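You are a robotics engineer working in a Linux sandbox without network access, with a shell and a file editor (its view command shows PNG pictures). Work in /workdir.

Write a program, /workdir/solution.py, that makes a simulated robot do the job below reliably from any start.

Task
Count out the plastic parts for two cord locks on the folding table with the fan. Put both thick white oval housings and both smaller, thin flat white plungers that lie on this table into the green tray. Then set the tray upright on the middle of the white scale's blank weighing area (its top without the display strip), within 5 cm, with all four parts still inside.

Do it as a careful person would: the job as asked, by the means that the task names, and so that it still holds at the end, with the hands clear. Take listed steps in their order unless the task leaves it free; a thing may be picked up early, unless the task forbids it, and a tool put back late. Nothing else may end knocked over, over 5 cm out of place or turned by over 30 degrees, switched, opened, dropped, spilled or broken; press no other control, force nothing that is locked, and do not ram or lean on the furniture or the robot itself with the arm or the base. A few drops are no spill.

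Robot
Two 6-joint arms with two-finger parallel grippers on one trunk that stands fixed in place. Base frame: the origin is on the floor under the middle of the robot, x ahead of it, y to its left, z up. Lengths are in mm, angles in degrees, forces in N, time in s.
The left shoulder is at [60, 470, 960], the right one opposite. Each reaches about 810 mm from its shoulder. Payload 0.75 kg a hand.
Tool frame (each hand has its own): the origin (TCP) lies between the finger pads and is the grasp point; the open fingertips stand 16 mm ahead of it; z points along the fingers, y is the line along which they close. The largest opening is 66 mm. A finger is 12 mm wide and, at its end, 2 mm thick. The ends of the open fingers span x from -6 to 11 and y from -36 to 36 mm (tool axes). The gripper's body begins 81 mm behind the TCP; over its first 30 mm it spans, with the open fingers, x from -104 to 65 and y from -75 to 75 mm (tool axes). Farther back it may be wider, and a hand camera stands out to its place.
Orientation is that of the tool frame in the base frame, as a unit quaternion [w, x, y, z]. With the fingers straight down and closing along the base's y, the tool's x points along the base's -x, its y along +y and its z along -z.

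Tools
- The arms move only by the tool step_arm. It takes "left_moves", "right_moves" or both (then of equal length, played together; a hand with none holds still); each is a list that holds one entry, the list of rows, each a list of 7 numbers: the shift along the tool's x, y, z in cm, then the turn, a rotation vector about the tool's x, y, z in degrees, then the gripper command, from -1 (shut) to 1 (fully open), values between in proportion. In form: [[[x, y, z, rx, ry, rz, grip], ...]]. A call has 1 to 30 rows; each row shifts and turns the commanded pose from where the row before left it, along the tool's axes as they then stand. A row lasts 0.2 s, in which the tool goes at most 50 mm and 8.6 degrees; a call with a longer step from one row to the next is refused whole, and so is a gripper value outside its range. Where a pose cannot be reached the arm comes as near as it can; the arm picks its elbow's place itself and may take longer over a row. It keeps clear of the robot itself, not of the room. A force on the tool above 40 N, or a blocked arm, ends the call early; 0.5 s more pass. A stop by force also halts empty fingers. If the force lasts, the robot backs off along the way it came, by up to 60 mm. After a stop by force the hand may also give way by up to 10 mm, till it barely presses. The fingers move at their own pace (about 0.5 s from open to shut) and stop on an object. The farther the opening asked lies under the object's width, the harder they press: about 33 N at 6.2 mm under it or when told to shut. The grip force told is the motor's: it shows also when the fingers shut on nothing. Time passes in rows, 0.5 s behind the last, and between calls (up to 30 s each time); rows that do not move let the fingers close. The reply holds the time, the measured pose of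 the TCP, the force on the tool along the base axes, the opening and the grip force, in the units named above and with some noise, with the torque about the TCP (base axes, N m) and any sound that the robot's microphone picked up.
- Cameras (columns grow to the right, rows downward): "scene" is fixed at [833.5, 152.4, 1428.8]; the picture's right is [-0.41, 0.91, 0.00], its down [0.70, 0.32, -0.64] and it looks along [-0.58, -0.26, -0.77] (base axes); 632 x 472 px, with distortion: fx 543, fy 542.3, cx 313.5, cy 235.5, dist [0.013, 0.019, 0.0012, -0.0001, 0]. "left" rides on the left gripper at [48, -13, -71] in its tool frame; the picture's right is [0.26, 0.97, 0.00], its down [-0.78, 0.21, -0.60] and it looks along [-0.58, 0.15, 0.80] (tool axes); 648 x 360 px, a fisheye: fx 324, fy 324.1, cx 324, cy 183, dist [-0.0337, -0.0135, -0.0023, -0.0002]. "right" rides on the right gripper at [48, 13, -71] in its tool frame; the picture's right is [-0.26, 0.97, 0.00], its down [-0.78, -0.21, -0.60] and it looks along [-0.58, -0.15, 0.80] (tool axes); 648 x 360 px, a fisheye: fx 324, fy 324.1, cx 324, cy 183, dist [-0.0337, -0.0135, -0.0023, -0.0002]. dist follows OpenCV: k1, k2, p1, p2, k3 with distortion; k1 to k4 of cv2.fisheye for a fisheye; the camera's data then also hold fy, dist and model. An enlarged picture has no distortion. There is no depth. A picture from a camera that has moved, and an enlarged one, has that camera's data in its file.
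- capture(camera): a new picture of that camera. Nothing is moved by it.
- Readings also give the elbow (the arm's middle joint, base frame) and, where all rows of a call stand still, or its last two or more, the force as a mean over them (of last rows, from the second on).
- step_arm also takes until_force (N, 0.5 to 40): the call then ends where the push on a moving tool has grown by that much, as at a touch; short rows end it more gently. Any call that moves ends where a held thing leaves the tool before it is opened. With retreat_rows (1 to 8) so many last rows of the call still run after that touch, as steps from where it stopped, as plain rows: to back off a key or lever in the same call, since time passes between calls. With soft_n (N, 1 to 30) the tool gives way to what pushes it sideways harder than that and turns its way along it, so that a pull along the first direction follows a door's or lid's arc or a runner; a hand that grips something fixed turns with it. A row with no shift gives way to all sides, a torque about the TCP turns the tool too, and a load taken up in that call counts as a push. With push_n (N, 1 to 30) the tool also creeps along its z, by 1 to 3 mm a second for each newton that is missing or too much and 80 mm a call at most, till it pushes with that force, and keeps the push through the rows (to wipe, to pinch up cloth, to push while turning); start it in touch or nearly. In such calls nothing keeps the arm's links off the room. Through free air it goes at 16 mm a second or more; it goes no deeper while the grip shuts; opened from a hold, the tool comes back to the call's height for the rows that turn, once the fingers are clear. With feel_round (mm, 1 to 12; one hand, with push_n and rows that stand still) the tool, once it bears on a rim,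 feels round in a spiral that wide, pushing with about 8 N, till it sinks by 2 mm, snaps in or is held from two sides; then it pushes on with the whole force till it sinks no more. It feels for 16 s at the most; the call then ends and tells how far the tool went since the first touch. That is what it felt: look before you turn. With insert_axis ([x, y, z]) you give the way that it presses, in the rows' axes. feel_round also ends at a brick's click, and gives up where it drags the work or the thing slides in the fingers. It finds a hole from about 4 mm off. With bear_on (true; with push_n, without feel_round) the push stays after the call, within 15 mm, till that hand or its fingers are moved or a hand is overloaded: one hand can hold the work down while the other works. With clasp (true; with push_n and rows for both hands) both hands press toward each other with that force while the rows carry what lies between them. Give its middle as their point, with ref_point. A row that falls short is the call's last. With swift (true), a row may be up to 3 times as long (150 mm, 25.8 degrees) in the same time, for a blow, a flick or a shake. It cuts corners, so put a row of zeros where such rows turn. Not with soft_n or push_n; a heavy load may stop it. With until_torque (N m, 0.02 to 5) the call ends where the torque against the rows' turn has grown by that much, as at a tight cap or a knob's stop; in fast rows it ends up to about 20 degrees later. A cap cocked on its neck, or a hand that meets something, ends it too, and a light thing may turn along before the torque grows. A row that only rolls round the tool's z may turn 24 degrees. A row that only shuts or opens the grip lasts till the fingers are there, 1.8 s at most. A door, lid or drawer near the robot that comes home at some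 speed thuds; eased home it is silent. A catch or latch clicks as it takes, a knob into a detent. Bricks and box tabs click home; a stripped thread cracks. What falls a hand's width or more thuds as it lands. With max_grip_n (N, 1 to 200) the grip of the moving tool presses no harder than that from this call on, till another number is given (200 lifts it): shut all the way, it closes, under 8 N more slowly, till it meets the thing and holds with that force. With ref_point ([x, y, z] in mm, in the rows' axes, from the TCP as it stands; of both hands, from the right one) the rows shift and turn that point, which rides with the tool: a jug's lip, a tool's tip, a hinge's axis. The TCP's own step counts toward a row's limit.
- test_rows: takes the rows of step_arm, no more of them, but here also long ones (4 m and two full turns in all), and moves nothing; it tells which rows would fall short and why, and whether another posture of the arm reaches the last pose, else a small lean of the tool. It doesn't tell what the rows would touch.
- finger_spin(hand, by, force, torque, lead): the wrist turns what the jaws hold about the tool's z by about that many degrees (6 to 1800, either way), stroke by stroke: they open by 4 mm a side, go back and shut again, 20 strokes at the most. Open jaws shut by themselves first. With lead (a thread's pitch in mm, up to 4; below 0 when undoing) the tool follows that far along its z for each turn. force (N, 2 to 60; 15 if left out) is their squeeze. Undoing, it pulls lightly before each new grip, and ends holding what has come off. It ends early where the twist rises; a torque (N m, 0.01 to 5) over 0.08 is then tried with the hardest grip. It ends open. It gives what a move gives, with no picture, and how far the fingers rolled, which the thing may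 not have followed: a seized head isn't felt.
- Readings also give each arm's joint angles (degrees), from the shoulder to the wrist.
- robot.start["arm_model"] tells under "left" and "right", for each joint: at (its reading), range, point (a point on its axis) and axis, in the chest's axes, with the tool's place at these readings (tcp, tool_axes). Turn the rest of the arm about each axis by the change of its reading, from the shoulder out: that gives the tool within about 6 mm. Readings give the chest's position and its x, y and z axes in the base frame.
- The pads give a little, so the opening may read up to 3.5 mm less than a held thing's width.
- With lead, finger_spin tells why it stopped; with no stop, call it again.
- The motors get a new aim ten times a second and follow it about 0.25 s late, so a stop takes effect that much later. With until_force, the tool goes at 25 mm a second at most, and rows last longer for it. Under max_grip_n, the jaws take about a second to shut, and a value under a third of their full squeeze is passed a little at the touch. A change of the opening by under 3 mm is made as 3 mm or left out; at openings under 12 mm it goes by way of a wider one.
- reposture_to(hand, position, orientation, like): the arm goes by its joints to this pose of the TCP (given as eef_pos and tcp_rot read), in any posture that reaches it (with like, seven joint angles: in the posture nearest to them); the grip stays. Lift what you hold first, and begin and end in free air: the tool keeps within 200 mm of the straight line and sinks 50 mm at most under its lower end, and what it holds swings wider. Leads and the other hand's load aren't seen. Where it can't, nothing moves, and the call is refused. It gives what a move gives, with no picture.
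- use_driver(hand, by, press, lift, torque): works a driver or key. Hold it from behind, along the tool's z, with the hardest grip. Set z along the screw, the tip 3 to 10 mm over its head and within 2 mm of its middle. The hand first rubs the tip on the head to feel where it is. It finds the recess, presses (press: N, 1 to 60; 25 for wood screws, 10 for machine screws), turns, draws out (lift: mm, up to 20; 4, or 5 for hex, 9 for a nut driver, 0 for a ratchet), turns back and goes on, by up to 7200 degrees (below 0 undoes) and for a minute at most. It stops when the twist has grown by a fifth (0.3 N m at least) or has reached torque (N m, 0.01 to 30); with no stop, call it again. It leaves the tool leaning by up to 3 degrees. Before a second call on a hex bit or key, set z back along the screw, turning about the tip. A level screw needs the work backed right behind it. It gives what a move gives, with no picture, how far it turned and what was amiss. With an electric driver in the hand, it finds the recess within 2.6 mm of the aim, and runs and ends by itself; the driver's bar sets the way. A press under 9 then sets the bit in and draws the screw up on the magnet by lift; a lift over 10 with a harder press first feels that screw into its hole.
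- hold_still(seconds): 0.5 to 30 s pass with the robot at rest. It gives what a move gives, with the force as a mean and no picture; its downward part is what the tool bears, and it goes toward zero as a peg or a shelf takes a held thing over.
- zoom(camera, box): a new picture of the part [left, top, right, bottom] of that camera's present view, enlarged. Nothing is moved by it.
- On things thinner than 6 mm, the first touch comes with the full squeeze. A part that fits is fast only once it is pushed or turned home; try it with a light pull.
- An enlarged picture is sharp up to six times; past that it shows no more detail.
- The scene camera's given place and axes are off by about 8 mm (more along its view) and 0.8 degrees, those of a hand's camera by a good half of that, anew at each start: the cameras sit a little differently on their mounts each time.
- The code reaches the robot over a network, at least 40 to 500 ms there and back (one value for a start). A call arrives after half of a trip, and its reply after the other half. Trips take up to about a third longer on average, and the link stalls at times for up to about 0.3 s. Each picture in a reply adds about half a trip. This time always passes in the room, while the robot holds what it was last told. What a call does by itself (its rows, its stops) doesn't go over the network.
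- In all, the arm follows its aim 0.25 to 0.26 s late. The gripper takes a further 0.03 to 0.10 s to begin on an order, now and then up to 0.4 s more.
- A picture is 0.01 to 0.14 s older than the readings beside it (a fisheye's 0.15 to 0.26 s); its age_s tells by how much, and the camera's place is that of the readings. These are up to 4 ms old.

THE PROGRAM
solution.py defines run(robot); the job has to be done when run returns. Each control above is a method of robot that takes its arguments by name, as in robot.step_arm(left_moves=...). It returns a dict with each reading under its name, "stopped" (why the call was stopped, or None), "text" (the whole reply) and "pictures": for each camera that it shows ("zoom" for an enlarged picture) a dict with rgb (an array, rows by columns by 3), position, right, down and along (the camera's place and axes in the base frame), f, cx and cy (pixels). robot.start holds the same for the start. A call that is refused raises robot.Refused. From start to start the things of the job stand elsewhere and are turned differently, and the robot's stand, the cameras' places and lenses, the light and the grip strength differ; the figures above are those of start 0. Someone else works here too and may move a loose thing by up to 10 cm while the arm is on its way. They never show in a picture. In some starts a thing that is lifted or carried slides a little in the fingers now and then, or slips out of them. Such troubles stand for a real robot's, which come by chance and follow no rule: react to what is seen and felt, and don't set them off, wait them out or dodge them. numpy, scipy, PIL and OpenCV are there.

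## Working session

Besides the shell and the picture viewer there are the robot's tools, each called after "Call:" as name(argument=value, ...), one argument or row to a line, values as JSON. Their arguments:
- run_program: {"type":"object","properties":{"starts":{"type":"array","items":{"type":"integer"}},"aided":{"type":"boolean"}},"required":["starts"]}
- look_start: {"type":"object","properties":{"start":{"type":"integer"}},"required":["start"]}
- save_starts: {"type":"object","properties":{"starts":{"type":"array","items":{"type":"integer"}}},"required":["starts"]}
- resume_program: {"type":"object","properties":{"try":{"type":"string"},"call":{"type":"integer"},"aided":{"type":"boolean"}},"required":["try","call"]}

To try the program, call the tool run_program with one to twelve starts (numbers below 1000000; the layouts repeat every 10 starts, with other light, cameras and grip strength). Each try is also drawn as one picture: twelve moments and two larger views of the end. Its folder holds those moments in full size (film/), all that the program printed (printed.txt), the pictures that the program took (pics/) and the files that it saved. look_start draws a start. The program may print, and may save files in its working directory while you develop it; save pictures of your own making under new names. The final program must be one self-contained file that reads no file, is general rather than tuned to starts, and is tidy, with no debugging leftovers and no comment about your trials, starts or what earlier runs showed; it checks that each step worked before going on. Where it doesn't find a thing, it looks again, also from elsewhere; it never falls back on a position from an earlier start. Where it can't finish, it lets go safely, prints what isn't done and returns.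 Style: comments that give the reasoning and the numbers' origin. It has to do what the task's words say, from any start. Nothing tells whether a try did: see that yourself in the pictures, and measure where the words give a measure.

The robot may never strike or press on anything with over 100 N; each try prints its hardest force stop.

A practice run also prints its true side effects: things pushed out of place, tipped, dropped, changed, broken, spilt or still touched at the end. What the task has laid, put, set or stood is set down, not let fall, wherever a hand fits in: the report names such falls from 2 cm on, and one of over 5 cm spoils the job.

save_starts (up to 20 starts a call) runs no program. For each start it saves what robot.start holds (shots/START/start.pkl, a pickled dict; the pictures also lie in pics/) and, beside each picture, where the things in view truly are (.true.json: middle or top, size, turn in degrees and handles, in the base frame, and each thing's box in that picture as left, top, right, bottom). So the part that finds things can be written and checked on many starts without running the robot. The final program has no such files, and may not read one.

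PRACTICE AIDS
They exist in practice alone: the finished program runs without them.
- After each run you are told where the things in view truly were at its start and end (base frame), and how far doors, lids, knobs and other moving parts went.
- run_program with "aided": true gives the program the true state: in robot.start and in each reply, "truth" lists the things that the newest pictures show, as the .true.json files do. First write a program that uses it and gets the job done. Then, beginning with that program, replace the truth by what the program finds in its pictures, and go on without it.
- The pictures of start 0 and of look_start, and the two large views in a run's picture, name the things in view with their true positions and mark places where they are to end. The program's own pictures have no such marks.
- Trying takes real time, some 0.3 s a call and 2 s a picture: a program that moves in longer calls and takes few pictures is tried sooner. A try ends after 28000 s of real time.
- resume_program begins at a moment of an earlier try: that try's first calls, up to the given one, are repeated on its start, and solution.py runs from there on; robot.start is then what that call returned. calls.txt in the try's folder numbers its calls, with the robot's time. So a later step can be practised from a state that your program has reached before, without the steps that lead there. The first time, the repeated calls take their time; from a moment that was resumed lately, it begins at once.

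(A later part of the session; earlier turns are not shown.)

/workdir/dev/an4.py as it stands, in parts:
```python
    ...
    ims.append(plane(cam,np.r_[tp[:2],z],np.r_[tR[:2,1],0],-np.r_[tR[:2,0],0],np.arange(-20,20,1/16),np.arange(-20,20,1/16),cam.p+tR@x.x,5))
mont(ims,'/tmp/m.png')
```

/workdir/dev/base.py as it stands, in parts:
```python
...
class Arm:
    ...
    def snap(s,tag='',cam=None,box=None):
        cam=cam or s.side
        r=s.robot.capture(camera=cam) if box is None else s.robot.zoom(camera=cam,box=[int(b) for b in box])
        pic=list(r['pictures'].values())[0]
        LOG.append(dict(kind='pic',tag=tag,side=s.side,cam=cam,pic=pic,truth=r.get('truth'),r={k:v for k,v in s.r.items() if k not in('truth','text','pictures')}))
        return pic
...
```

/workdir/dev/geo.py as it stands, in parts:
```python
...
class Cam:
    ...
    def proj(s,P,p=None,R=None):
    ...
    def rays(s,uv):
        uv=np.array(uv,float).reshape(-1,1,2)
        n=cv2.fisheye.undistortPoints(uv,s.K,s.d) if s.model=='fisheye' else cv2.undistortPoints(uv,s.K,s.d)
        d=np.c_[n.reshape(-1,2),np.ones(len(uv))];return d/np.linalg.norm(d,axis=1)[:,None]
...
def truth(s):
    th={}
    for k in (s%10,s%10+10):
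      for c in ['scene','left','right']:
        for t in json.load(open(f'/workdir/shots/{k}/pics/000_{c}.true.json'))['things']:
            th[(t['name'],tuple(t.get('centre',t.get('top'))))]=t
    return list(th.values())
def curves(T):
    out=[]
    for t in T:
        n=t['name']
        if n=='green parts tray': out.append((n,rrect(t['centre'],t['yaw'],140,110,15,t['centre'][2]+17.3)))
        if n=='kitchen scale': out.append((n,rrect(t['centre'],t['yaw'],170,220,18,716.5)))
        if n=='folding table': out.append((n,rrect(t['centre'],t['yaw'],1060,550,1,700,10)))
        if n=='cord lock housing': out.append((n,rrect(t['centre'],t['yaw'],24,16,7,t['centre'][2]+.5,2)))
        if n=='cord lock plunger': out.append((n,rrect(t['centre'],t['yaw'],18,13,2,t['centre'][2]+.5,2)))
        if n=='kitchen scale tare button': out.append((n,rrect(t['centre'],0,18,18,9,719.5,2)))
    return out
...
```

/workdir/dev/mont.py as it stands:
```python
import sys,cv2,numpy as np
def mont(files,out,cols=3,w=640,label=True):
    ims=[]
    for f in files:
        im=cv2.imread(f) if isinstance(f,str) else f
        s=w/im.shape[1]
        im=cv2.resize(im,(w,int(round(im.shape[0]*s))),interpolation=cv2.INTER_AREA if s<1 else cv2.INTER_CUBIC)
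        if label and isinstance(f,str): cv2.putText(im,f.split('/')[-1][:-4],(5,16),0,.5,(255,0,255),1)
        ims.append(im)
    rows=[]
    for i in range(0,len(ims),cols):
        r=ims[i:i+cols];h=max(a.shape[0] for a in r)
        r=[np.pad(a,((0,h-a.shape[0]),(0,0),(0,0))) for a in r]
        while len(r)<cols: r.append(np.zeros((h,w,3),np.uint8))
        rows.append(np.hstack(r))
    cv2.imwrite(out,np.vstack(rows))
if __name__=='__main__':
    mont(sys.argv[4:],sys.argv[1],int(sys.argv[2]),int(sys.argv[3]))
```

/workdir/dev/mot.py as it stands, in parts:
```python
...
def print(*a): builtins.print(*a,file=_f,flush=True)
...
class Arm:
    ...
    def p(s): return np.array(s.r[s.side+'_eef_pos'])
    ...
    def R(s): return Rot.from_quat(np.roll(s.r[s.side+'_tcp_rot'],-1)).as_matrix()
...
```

```bash
cd /workdir/runs/006_start2; cat out.txt
```

```text
hover p [ 356.1 -160.2  764.4] err [-1.5 -1.6 -1.6] F [-7.3, -8.0, 6.4] w 28.9 0.1
cord lock plunger 90 0 0 2.5 [13.5 10.7  8.6  6.7  4.5  3.5  2.1  0.1  0.   0. ] [0.9 0.6 0. ]
  shut p [ 360.1 -158.7  716.1] err [0.4 0.3 2. ] F [4.9, 3.9, 12.4] w 16.4 32.8
  up p [ 356.2 -160.8  733.9] err [-3.9 -2.1 -7.2] F [9.5, 9.9, -10.5] w 16.4 33.0
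   (array([ 358., -164.,  719.]), 162.0, 1, [717.0, 721.0]) in tool [ 2.6 -2.5 14.9]
   (array([ 360., -162.,  702.]), 162.0, 0, [700.0, 703.0])
hover p [ 359.2 -160.9  766.2] err [ 0.  -1.8  0.3] F [11.3, 12.0, -7.9] w 29.2 0.1
cord lock plunger 90 0 6 2.5 [13.7 13.5 10.8  8.9  5.2  3.5  2.7  2.1  2.   2. ] [1.8 1.2 2. ]
  shut p [ 359.6 -156.8  717.4] err [0.8 0.6 2. ] F [3.4, 3.7, 15.5] w 16.4 33.6
  up p [ 358.3 -159.   735.4] err [-1.3 -2.2 -7. ] F [9.8, 10.0, -10.3] w 16.4 33.2
   (array([ 362., -165.,  719.]), 159.0, 8, [716.0, 722.0]) in tool [ 4.6 -3.5 16.9]
   (array([ 365., -164.,  702.]), 159.0, 0, [700.0, 703.0])
hover p [ 368.3 -160.7  767.4] err [0.8 1.6 1.5] F [-12.4, -10.0, 4.0] w 29.2 0.0
cord lock plunger 90 0 -6 2.5 [11.9 10.1  8.8  7.7  5.4  2.4  1.6  1.8] [0.8 0.4 1.8]
  shut p [ 369.5 -160.8  716.8] err [1.2 0.8 2.2] F [-4.1, -5.6, 9.9] w 16.4 32.7
  up p [ 367.  -162.2  736.2] err [-2.5 -1.4 -5.6] F [11.3, 9.8, -11.0] w 16.4 32.8
   (array([ 367., -166.,  721.]), 156.0, 1, [719.0, 723.0]) in tool [ 3.5 -3.  15. ]
   (array([ 369., -163.,  702.]), 156.0, 0, [700.0, 703.0])
hover p [ 372.4 -155.4  766.4] err [0.2 0.5 2.2] F [-11.9, -15.3, 3.3] w 29.2 0.0
cord lock plunger 90 20 0 2.5 [12.2 11.  10.   6.2  5.2  3.7  3.5  1.8  0.3  0.3  0.2] [-0.3  1.2  0.2]
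  shut p [ 372.8 -155.5  714.3] err [-0.1  0.6  1.9] F [-0.3, 1.2, 15.0] w 16.8 32.8
  up p [ 370.2 -159.   729.1] err [ -2.6  -3.5 -10.2] F [12.9, 13.0, -9.9] w 16.8 33.0
   (array([ 369., -169.,  716.]), 153.0, 1, [714.0, 718.0]) in tool [ 4.4 -3.  15.6]
   (array([ 372., -165.,  702.]), 153.0, 0, [700.0, 703.0])
hover p [ 369.3 -167.7  770.4] err [-1.3  0.1  4.5] F [10.1, 10.3, -8.6] w 28.9 0.0
cord lock plunger 90 -20 0 2.5 [13.3 12.4 10.1  7.8  5.6  3.6  3.5  3.5] [2.3 1.8 3.5]
  shut p [ 373.2 -164.6  719.4] err [1.5 1.9 2. ] F [-2.0, -3.6, 10.1] w 16.4 33.0
  up p [ 370.3 -166.8  739.1] err [-2.9 -2.2 -5.3] F [9.6, 6.4, -12.1] w 16.4 32.8
   (array([ 374., -166.,  722.]), 150.0, 1, [720.0, 723.0]) in tool [ 3.7 -2.8 16.9]
   (array([ 377., -165.,  702.]), 151.0, 0, [700.0, 703.0])
hover p [ 379.3 -167.5  769.2] err [ 0.1 -1.3  3.2] F [-11.0, -11.2, 4.0] w 29.2 0.0
cord lock plunger 0 0 0 2.5 [11.8 10.3 10.   6.8  5.1  3.2  0.7  0.3  0.3] [0.8 1.  0.3]
  shut p [ 380.9 -164.8  716.2] err [0.6 0.7 2. ] F [-5.8, -4.8, 11.8] w 12.5 33.3
  up p [ 379.5 -168.4  734.9] err [-1.4 -3.6 -6.3] F [11.7, 10.4, -10.7] w 12.5 33.4
   (array([ 374., -171.,  720.]), 151.0, 0, [718.0, 722.0]) in tool [ 3.5 -4.9 14.9]
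   (array([ 375., -167.,  702.]), 151.0, 0, [700.0, 703.0])
hover p [ 378.6 -166.3  768.6] err [0.7 0.7 2.7] F [-10.8, -11.2, 4.3] w 28.5 0.0
cord lock plunger 0 0 5 2.5 [11.9 10.4  9.   6.2  5.   2.3  1.4  1.4  1.3] [1.  0.5 1.3]
  shut p [ 379.  -165.8  716.4] err [0.6 0.4 1.9] F [-4.5, -5.7, 12.4] w 12.5 32.9
  up p [ 376.7 -168.5  734.5] err [-2.3 -2.7 -6.9] F [11.0, 9.2, -10.1] w 12.5 33.6
   (array([ 371., -172.,  720.]), 151.0, 0, [718.0, 721.0]) in tool [ 3.3 -4.4 15. ]
STOP stopped in row 1 (right hand): the force on the tool passed its limit at 45 N (the readings are from after the stop); the commanded pose is now the measured one
   (array([ 373., -170.,  702.]), 151.0, 0, [700.0, 703.0])
hover p [ 368.8 -176.9  767.1] err [-0.8 -0.8  1.1] F [9.6, 9.1, -8.0] w 29.2 0.0
cord lock plunger 90 0 0 -7 [14.2 13.1  9.9  6.8  6.   4.5  3.   1.1  0.2  0.1  0. ] [1.4 0.5 0. ]
  shut p [ 374.5 -178.3  716. ] err [0.8 0.3 1.9] F [1.7, -3.4, 13.2] w 0.0 24.4
  up p [ 368.5 -177.6  733.2] err [-6.   0.7 -7.8] F [10.0, 8.6, -10.8] w 0.0 25.0
   (array([ 373., -170.,  702.]), 151.0, 0, [700.0, 703.0]) in tool [-8.7 -0.2 31.2]
   (array([ 373., -170.,  702.]), 151.0, 0, [700.0, 703.0])
hover p [ 380.1 -160.1  767.9] err [1.8 0.3 1.9] F [-10.9, -11.8, 4.2] w 28.9 0.1
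cord lock plunger 90 0 0 11 [10.9  9.6  8.5  7.4  4.2  0.9  0.1  0.   0.1] [2.  1.2 0.1]
  shut p [ 382.2 -160.4  715.9] err [1.  0.6 2.1] F [3.4, 1.3, 11.4] w 16.8 33.1
  up p [ 377.7 -161.5  735.1] err [-4.5 -1.1 -5.8] F [10.9, 10.0, -10.1] w 16.8 32.5
   (array([ 374., -175.,  721.]), 148.0, 0, [719.0, 723.0]) in tool [13.5 -3.2 14.2]
   (array([ 376., -173.,  702.]), 147.0, 0, [700.0, 703.0])
hover p [278.5 -84.9 767.1] err [2.8 0.6 1.1] F [-2.4, -5.1, -6.2] w 28.9 0.0
cord lock housing 0 0 0 2.5 [10.7  8.5  6.1  3.8  1.8  0.8  0.9  0.7] [1.7 2.3 0.7]
  shut p [278.9 -82.5 716.4] err [1.4 1.7 1.8] F [-2.1, -3.6, 15.0] w 14.4 33.3
  up p [276.4 -86.1 734.9] err [-2.5 -3.6 -6.5] F [7.9, 13.8, -9.9] w 14.4 32.6
   (array([279., -91., 722.]), -84.0, 1, [718.0, 726.0]) in tool [ 5.1 -2.1 12.9]
   (array([280., -89., 704.]), -84.0, 0, [700.0, 708.0])
hover p [277.8 -86.8 766.1] err [-0.3 -0.1  0.2] F [8.6, 13.4, -7.7] w 29.2 0.0
cord lock housing 0 0 6 2.5 [12.   9.6  7.7  7.3  5.8  4.7  2.5  2.4  2.4] [0.3 0.2 2.4]
  shut p [276.4 -85.7 717.7] err [0.2 0.1 2. ] F [-3.8, -4.0, 14.9] w 13.7 33.2
  up p [276.1 -88.  736.1] err [-0.3 -2.3 -6.6] F [5.9, 11.2, -10.6] w 13.7 32.9
   (array([280., -90., 722.]), -83.0, 1, [718.0, 726.0]) in tool [ 2.5 -2.1 14.4]
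   (array([284., -87., 704.]), -83.0, 0, [700.0, 708.0])
hover p [287.2 -86.  767.8] err [0.7 0.7 1.8] F [-6.3, -9.3, 2.6] w 33.9 0.1
cord lock housing 90 0 0 2.5 [11.9  9.7  7.9  6.9  5.7  3.2  1.8  1.   0.6  0.6] [0.7 1.  0.6]
  shut p [287.4 -83.7 716.5] err [0.6 0.8 2. ] F [-2.7, -2.1, 15.5] w 22.6 33.2
  up p [286.8 -86.9 731.7] err [-0.6 -3.2 -9.8] F [8.0, 12.6, -10.4] w 22.6 33.3
   (array([283., -95., 719.]), -83.0, 1, [715.0, 723.0]) in tool [ 4.6 -7.6 12.7]
   (array([284., -92., 704.]), -83.0, 0, [700.0, 708.0])
hover p [289.3 -90.4 765.9] err [-1.6  0.7 -0.1] F [6.2, 11.8, -9.0] w 33.5 0.0
cord lock housing 90 0 0 7 [12.8 10.4  9.1  7.9  6.9  6.3  1.4  0.7  0.8  0.7] [0.4 0.9 0.7]
  shut p [291.4 -88.3 716.5] err [0.3 0.6 1.9] F [-6.3, -8.2, 14.5] w 22.6 32.9
  up p [291.2 -90.9 733.2] err [-0.2 -2.6 -8.3] F [7.9, 12.3, -9.9] w 22.6 32.6
   (array([284., -99., 720.]), -80.0, 1, [716.0, 724.0]) in tool [ 8.2 -7.  13.3]
   (array([285., -99., 704.]), -81.0, 0, [700.0, 708.0])
hover p [282.  -88.4 763.8] err [-1.3 -0.3 -2.2] F [5.2, 6.1, -9.0] w 28.5 0.1
cord lock housing 0 0 0 11 [11.8  9.   7.   6.8  3.   0.8  0.7  0.7] [1.1 1.1 0.7]
  shut p [286.3 -86.  716.4] err [0.9 1.  2. ] F [-0.3, -1.9, 10.9] w 14.0 33.2
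  up p [285.3 -87.5 735.3] err [-1.  -1.5 -6.1] F [7.4, 13.5, -10.2] w 14.0 32.9
   (array([288., -99., 722.]), -81.0, 1, [719.0, 726.0]) in tool [11.8 -0.8 13.3]
   (array([288., -98., 704.]), -82.0, 0, [700.0, 708.0])
hover p [ 288.4 -106.3  766.7] err [-0.6 -1.4  0.7] F [7.9, 15.2, -8.0] w 29.2 0.1
cord lock housing 0 0 0 -7 [14.1 12.8  9.5  6.8  5.2  4.1  1.7  0.7  0.7  0.4] [0.1 0.3 0.4]
  shut p [ 293.2 -104.2  716.3] err [0.3 0.4 1.7] F [-2.3, -6.9, 15.0] w 0.0 25.6
  up p [ 291.8 -106.3  735.4] err [-1.4 -2.1 -5.9] F [8.3, 10.7, -9.9] w 0.0 26.0
   (array([289., -97., 704.]), -71.0, 0, [700.0, 708.0]) in tool [-9.5  1.6 31.4]
   (array([290., -95., 704.]), -72.0, 0, [700.0, 708.0])
tool z [ 36.6 -25.9 -89.4]
tray [-20, 18, 16] p [460.8 -45.1 733.9] err [ 1.3  1.7 -1.9] F [13.0, -15.3, -3.4] w 40.2 0.1
   (array([ 468., -111.,  717.]), -84.0, 0, [700.0, 735.0])
  shut p [460.2 -44.5 732.7] err [ 1.3  1.7 -1.9] F [14.7, -20.8, 0.4] w 2.0 33.0
   (array([ 470., -102.,  724.]), -81.0, 6, [699.0, 748.0])
  up p [458.1 -41.4 762.8] err [-2.1  3.1 -4.9] F [10.6, -16.0, -9.1] w 2.0 32.6
   (array([468., -98., 754.]), -81.0, 6, [729.0, 778.0])
   (array([453., -50., 763.]), -81.0, 6, [739.0, 788.0])
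   [12.  12.1 10.2  8.7  6.8  5.2  3.4 -0.5 -3.1 -3.2 -2.8] (array([457., -50., 725.]), -81.0, 6, [699.0, 750.0])
  down p [446.4   6.2 733. ] err [ 1.6 -1.6  2.4] F [-2.7, 5.7, 5.9] w 2.0 33.1
   (array([458., -52., 717.]), -81.0, 0, [700.0, 735.0])
tool z [   0.    0. -100.]
STOP stopped in row 3 (left hand): the force on the tool passed its limit at 40 N (the readings are from after the stop); the commanded pose is now the measured one
tray [0, 0, 25] p [448.3  16.5 721.5] err [-1.7  1.9 -4.5] F [4.2, -6.0, 4.2] w 39.8 0.1
   (array([458., -52., 717.]), -81.0, 0, [700.0, 735.0])
  shut p [448.6  15.4 721.5] err [-1.7  1.9 -4.5] F [12.1, -13.6, 5.9] w 3.9 32.7
   (array([457., -39., 718.]), -79.0, 0, [700.0, 735.0])
  up p [445.6  19.2 746. ] err [ -3.    3.8 -10.5] F [13.1, -16.3, -8.2] w 2.0 33.0
   (array([454., -35., 731.]), -79.0, 11, [700.0, 761.0])
   (array([460., -41., 751.]), -79.0, 10, [721.0, 781.0])
   [12.3 10.9  8.3 -0.4  4.3  4.3] (array([460., -41., 721.]), -79.0, 3, [700.0, 742.0])
  down p [450.8  13.8 730.3] err [ 0.5 -0.4  2. ] F [-23.0, 26.3, 8.6] w 2.7 33.4
STOP stopped in row 1 (left hand): the force on the tool passed its limit at 40 N (the readings are from after the stop); the commanded pose is now the measured one
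   (array([460., -40., 717.]), -79.0, 0, [700.0, 735.0])
tool z [  3.3 -17.  -98.5]
tray [0, 10, 25] p [450.8  21.7 728.3] err [ 0.8 -3.   2.2] F [16.5, -17.8, 7.9] w 39.0 0.1
   (array([460., -40., 717.]), -79.0, 0, [700.0, 735.0])
  shut p [449.   23.6 724.2] err [ 0.8 -3.   2.2] F [13.1, -14.1, 5.9] w 2.0 32.9
   (array([459., -34., 717.]), -78.0, 0, [700.0, 735.0])
  up p [446.3  27.6 751.3] err [-2.7  4.  -7.9] F [18.4, -21.1, -9.8] w 2.0 33.5
   (array([457., -30., 743.]), -77.0, 2, [723.0, 762.0])
   (array([461., -33., 755.]), -77.0, 2, [736.0, 775.0])
   [10.7  8.8  7.3  5.5  4.7  3.1  0.3 -1.9 -2.  -2. ] (array([461., -32., 717.]), -77.0, 0, [700.0, 735.0])
  down p [450.1  24.8 724.1] err [ 0.1 -0.   2. ] F [-17.6, 18.8, 10.7] w 2.0 32.9
   (array([461., -32., 717.]), -77.0, 0, [700.0, 735.0])
tool z [  7.7 -33.3 -94. ]
tray [0, 20, 15] p [448.3  33.2 736.1] err [ 0.  -1.   0.2] F [-7.2, 9.3, 4.9] w 39.8 0.1
   (array([461., -32., 717.]), -77.0, 0, [700.0, 735.0])
  shut p [448.3  32.  735.9] err [ 0.  -1.   0.2] F [-14.3, 13.1, 3.8] w 2.0 33.0
   (array([463., -31., 727.]), -74.0, 9, [699.0, 755.0])
  up p [446.2  34.6 766.4] err [-2.1  2.6 -4.5] F [11.5, -11.6, -8.6] w 2.0 32.7
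   (array([461., -28., 757.]), -74.0, 8, [729.0, 784.0])
   (array([463., -29., 761.]), -74.0, 8, [734.0, 789.0])
   [12.1 11.2 10.6  5.9  1.6  1.2 -0.   0.4  0.1] (array([466., -31., 727.]), -74.0, 9, [699.0, 756.0])
  down p [450.3  32.  736. ] err [ 1.4 -1.4  1.7] F [4.4, -3.7, 7.3] w 2.0 33.2
   (array([467., -33., 717.]), -74.0, 0, [700.0, 735.0])
tool z [  9.4 -32.9 -94. ]
tray [0, 20, 25] p [452.2  27.5 726.5] err [ 0.4 -1.6 -0. ] F [-15.7, 15.3, 6.2] w 39.8 0.1
   (array([467., -33., 717.]), -74.0, 0, [700.0, 735.0])
  shut p [452.4  27.2 725.6] err [ 0.4 -1.6 -0. ] F [-13.7, 13.2, 5.7] w 2.0 33.2
   (array([469., -31., 726.]), -71.0, 8, [699.0, 754.0])
  up p [450.   29.7 754.1] err [-2.4  2.5 -6.5] F [12.7, -13.4, -10.0] w 2.0 32.6
   (array([466., -29., 754.]), -72.0, 7, [727.0, 780.0])
   (array([469., -30., 762.]), -72.0, 7, [736.0, 789.0])
   [10.6 10.6  6.7  4.6  3.8  3.9  4.1] (array([471., -33., 727.]), -71.0, 8, [699.0, 755.0])
  down p [454.4  26.7 730.6] err [ 2.4 -2.   2.2] F [-3.2, 4.2, 6.9] w 2.0 33.1
   (array([473., -35., 717.]), -71.0, 0, [700.0, 735.0])
tool z [   0.    0. -100.]
STOP stopped in row 2 (left hand): the force on the tool passed its limit at 40 N (the readings are from after the stop); the commanded pose is now the measured one
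tray [0, 0, 12] p [449.5  31.5 728.6] err [ -4.1   2.3 -10.4] F [24.6, -28.0, -9.3] w 39.8 0.1
   (array([473., -35., 717.]), -71.0, 0, [700.0, 735.0])
  shut p [452.1  28.5 737.3] err [ -4.1   2.3 -10.4] F [20.6, -24.8, -3.9] w 3.1 33.4
   (array([472., -25., 722.]), -70.0, 4, [700.0, 744.0])
  up p [448.6  32.5 761. ] err [ -3.5   4.  -11.3] F [9.3, -10.3, -9.6] w 2.0 33.6
   (array([468., -19., 735.]), -70.0, 13, [702.0, 768.0])
   (array([477., -24., 757.]), -69.0, 12, [725.0, 789.0])
   [11.7 11.6  7.1  4.   5.  -3.  -2.5 -0.8] (array([475., -25., 722.]), -69.0, 4, [700.0, 745.0])
  down p [454.5  28.  738.2] err [ 1.4 -1.6  3.7] F [-21.9, 25.6, 7.0] w 2.7 32.8
   (array([475., -24., 717.]), -69.0, 0, [700.0, 735.0])
```

```bash
cd /workdir/dev; cat > an6.py <<'E'
from geo import *
from mont import mont
def cam(s,c='scene'): return Cam(pickle.load(open(f'/workdir/shots/{s}/start.pkl','rb'))['pictures'][c])
for s,uv in ((0,[(97,68),(380,153)]),(2,[(0,112),(495,470)]),(12,[(200,160),(500,165)]),(15,[(432,50),(405,465)])):
    c=cam(s);d=c.rays(uv)@c.R.T
    print(s,[(z,(c.p+d*((z-c.p[2])/d[:,2:]))[:,0]) for z in (820,833,850)])
ims=[]
for s,name,z,h in ((14,'desk fan',708,130),(17,'desk fan',708,130),(12,'kitchen scale',717,130),(12,'green parts tray',735,100)):
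    c=cam(s);t=[t for t in truth(s) if t['name']==name][0]['centre']
    g=np.linspace(-h,h,400);X,Y=np.meshgrid(g,g);u=c.proj(np.c_[X.ravel()+t[0],Y.ravel()+t[1],np.full(X.size,z)]).reshape(400,400,2).astype(np.float32)
    im=cv2.remap(c.rgb[:,:,::-1].copy(),u[...,0],u[...,1],cv2.INTER_CUBIC)
    for v in range(-120,121,20):
        if abs(v)<h: i=np.argmin(abs(g-v));im[::5,i]=(255,0,255);im[i,::5]=(255,0,255);cv2.putText(im,str(v),(i-8,10),0,.3,(0,0,0))
    ims.append(im)
mont(ims,'/tmp/m.png',4,400)
E
python3 an6.py
```

```text
0 [(820, array([166.8, 170. ])), (833, array([181. , 184.2])), (850, array([199.7, 202.7]))]
2 [(820, array([190.3, 191.3])), (833, array([181.1, 182.2])), (850, array([169.1, 170.1]))]
12 [(820, array([189.7, 127.7])), (833, array([203.5, 142.9])), (850, array([221.6, 162.8]))]
15 [(820, array([183.5, 167.4])), (833, array([183.5, 167.9])), (850, array([183.5, 168.4]))]
```

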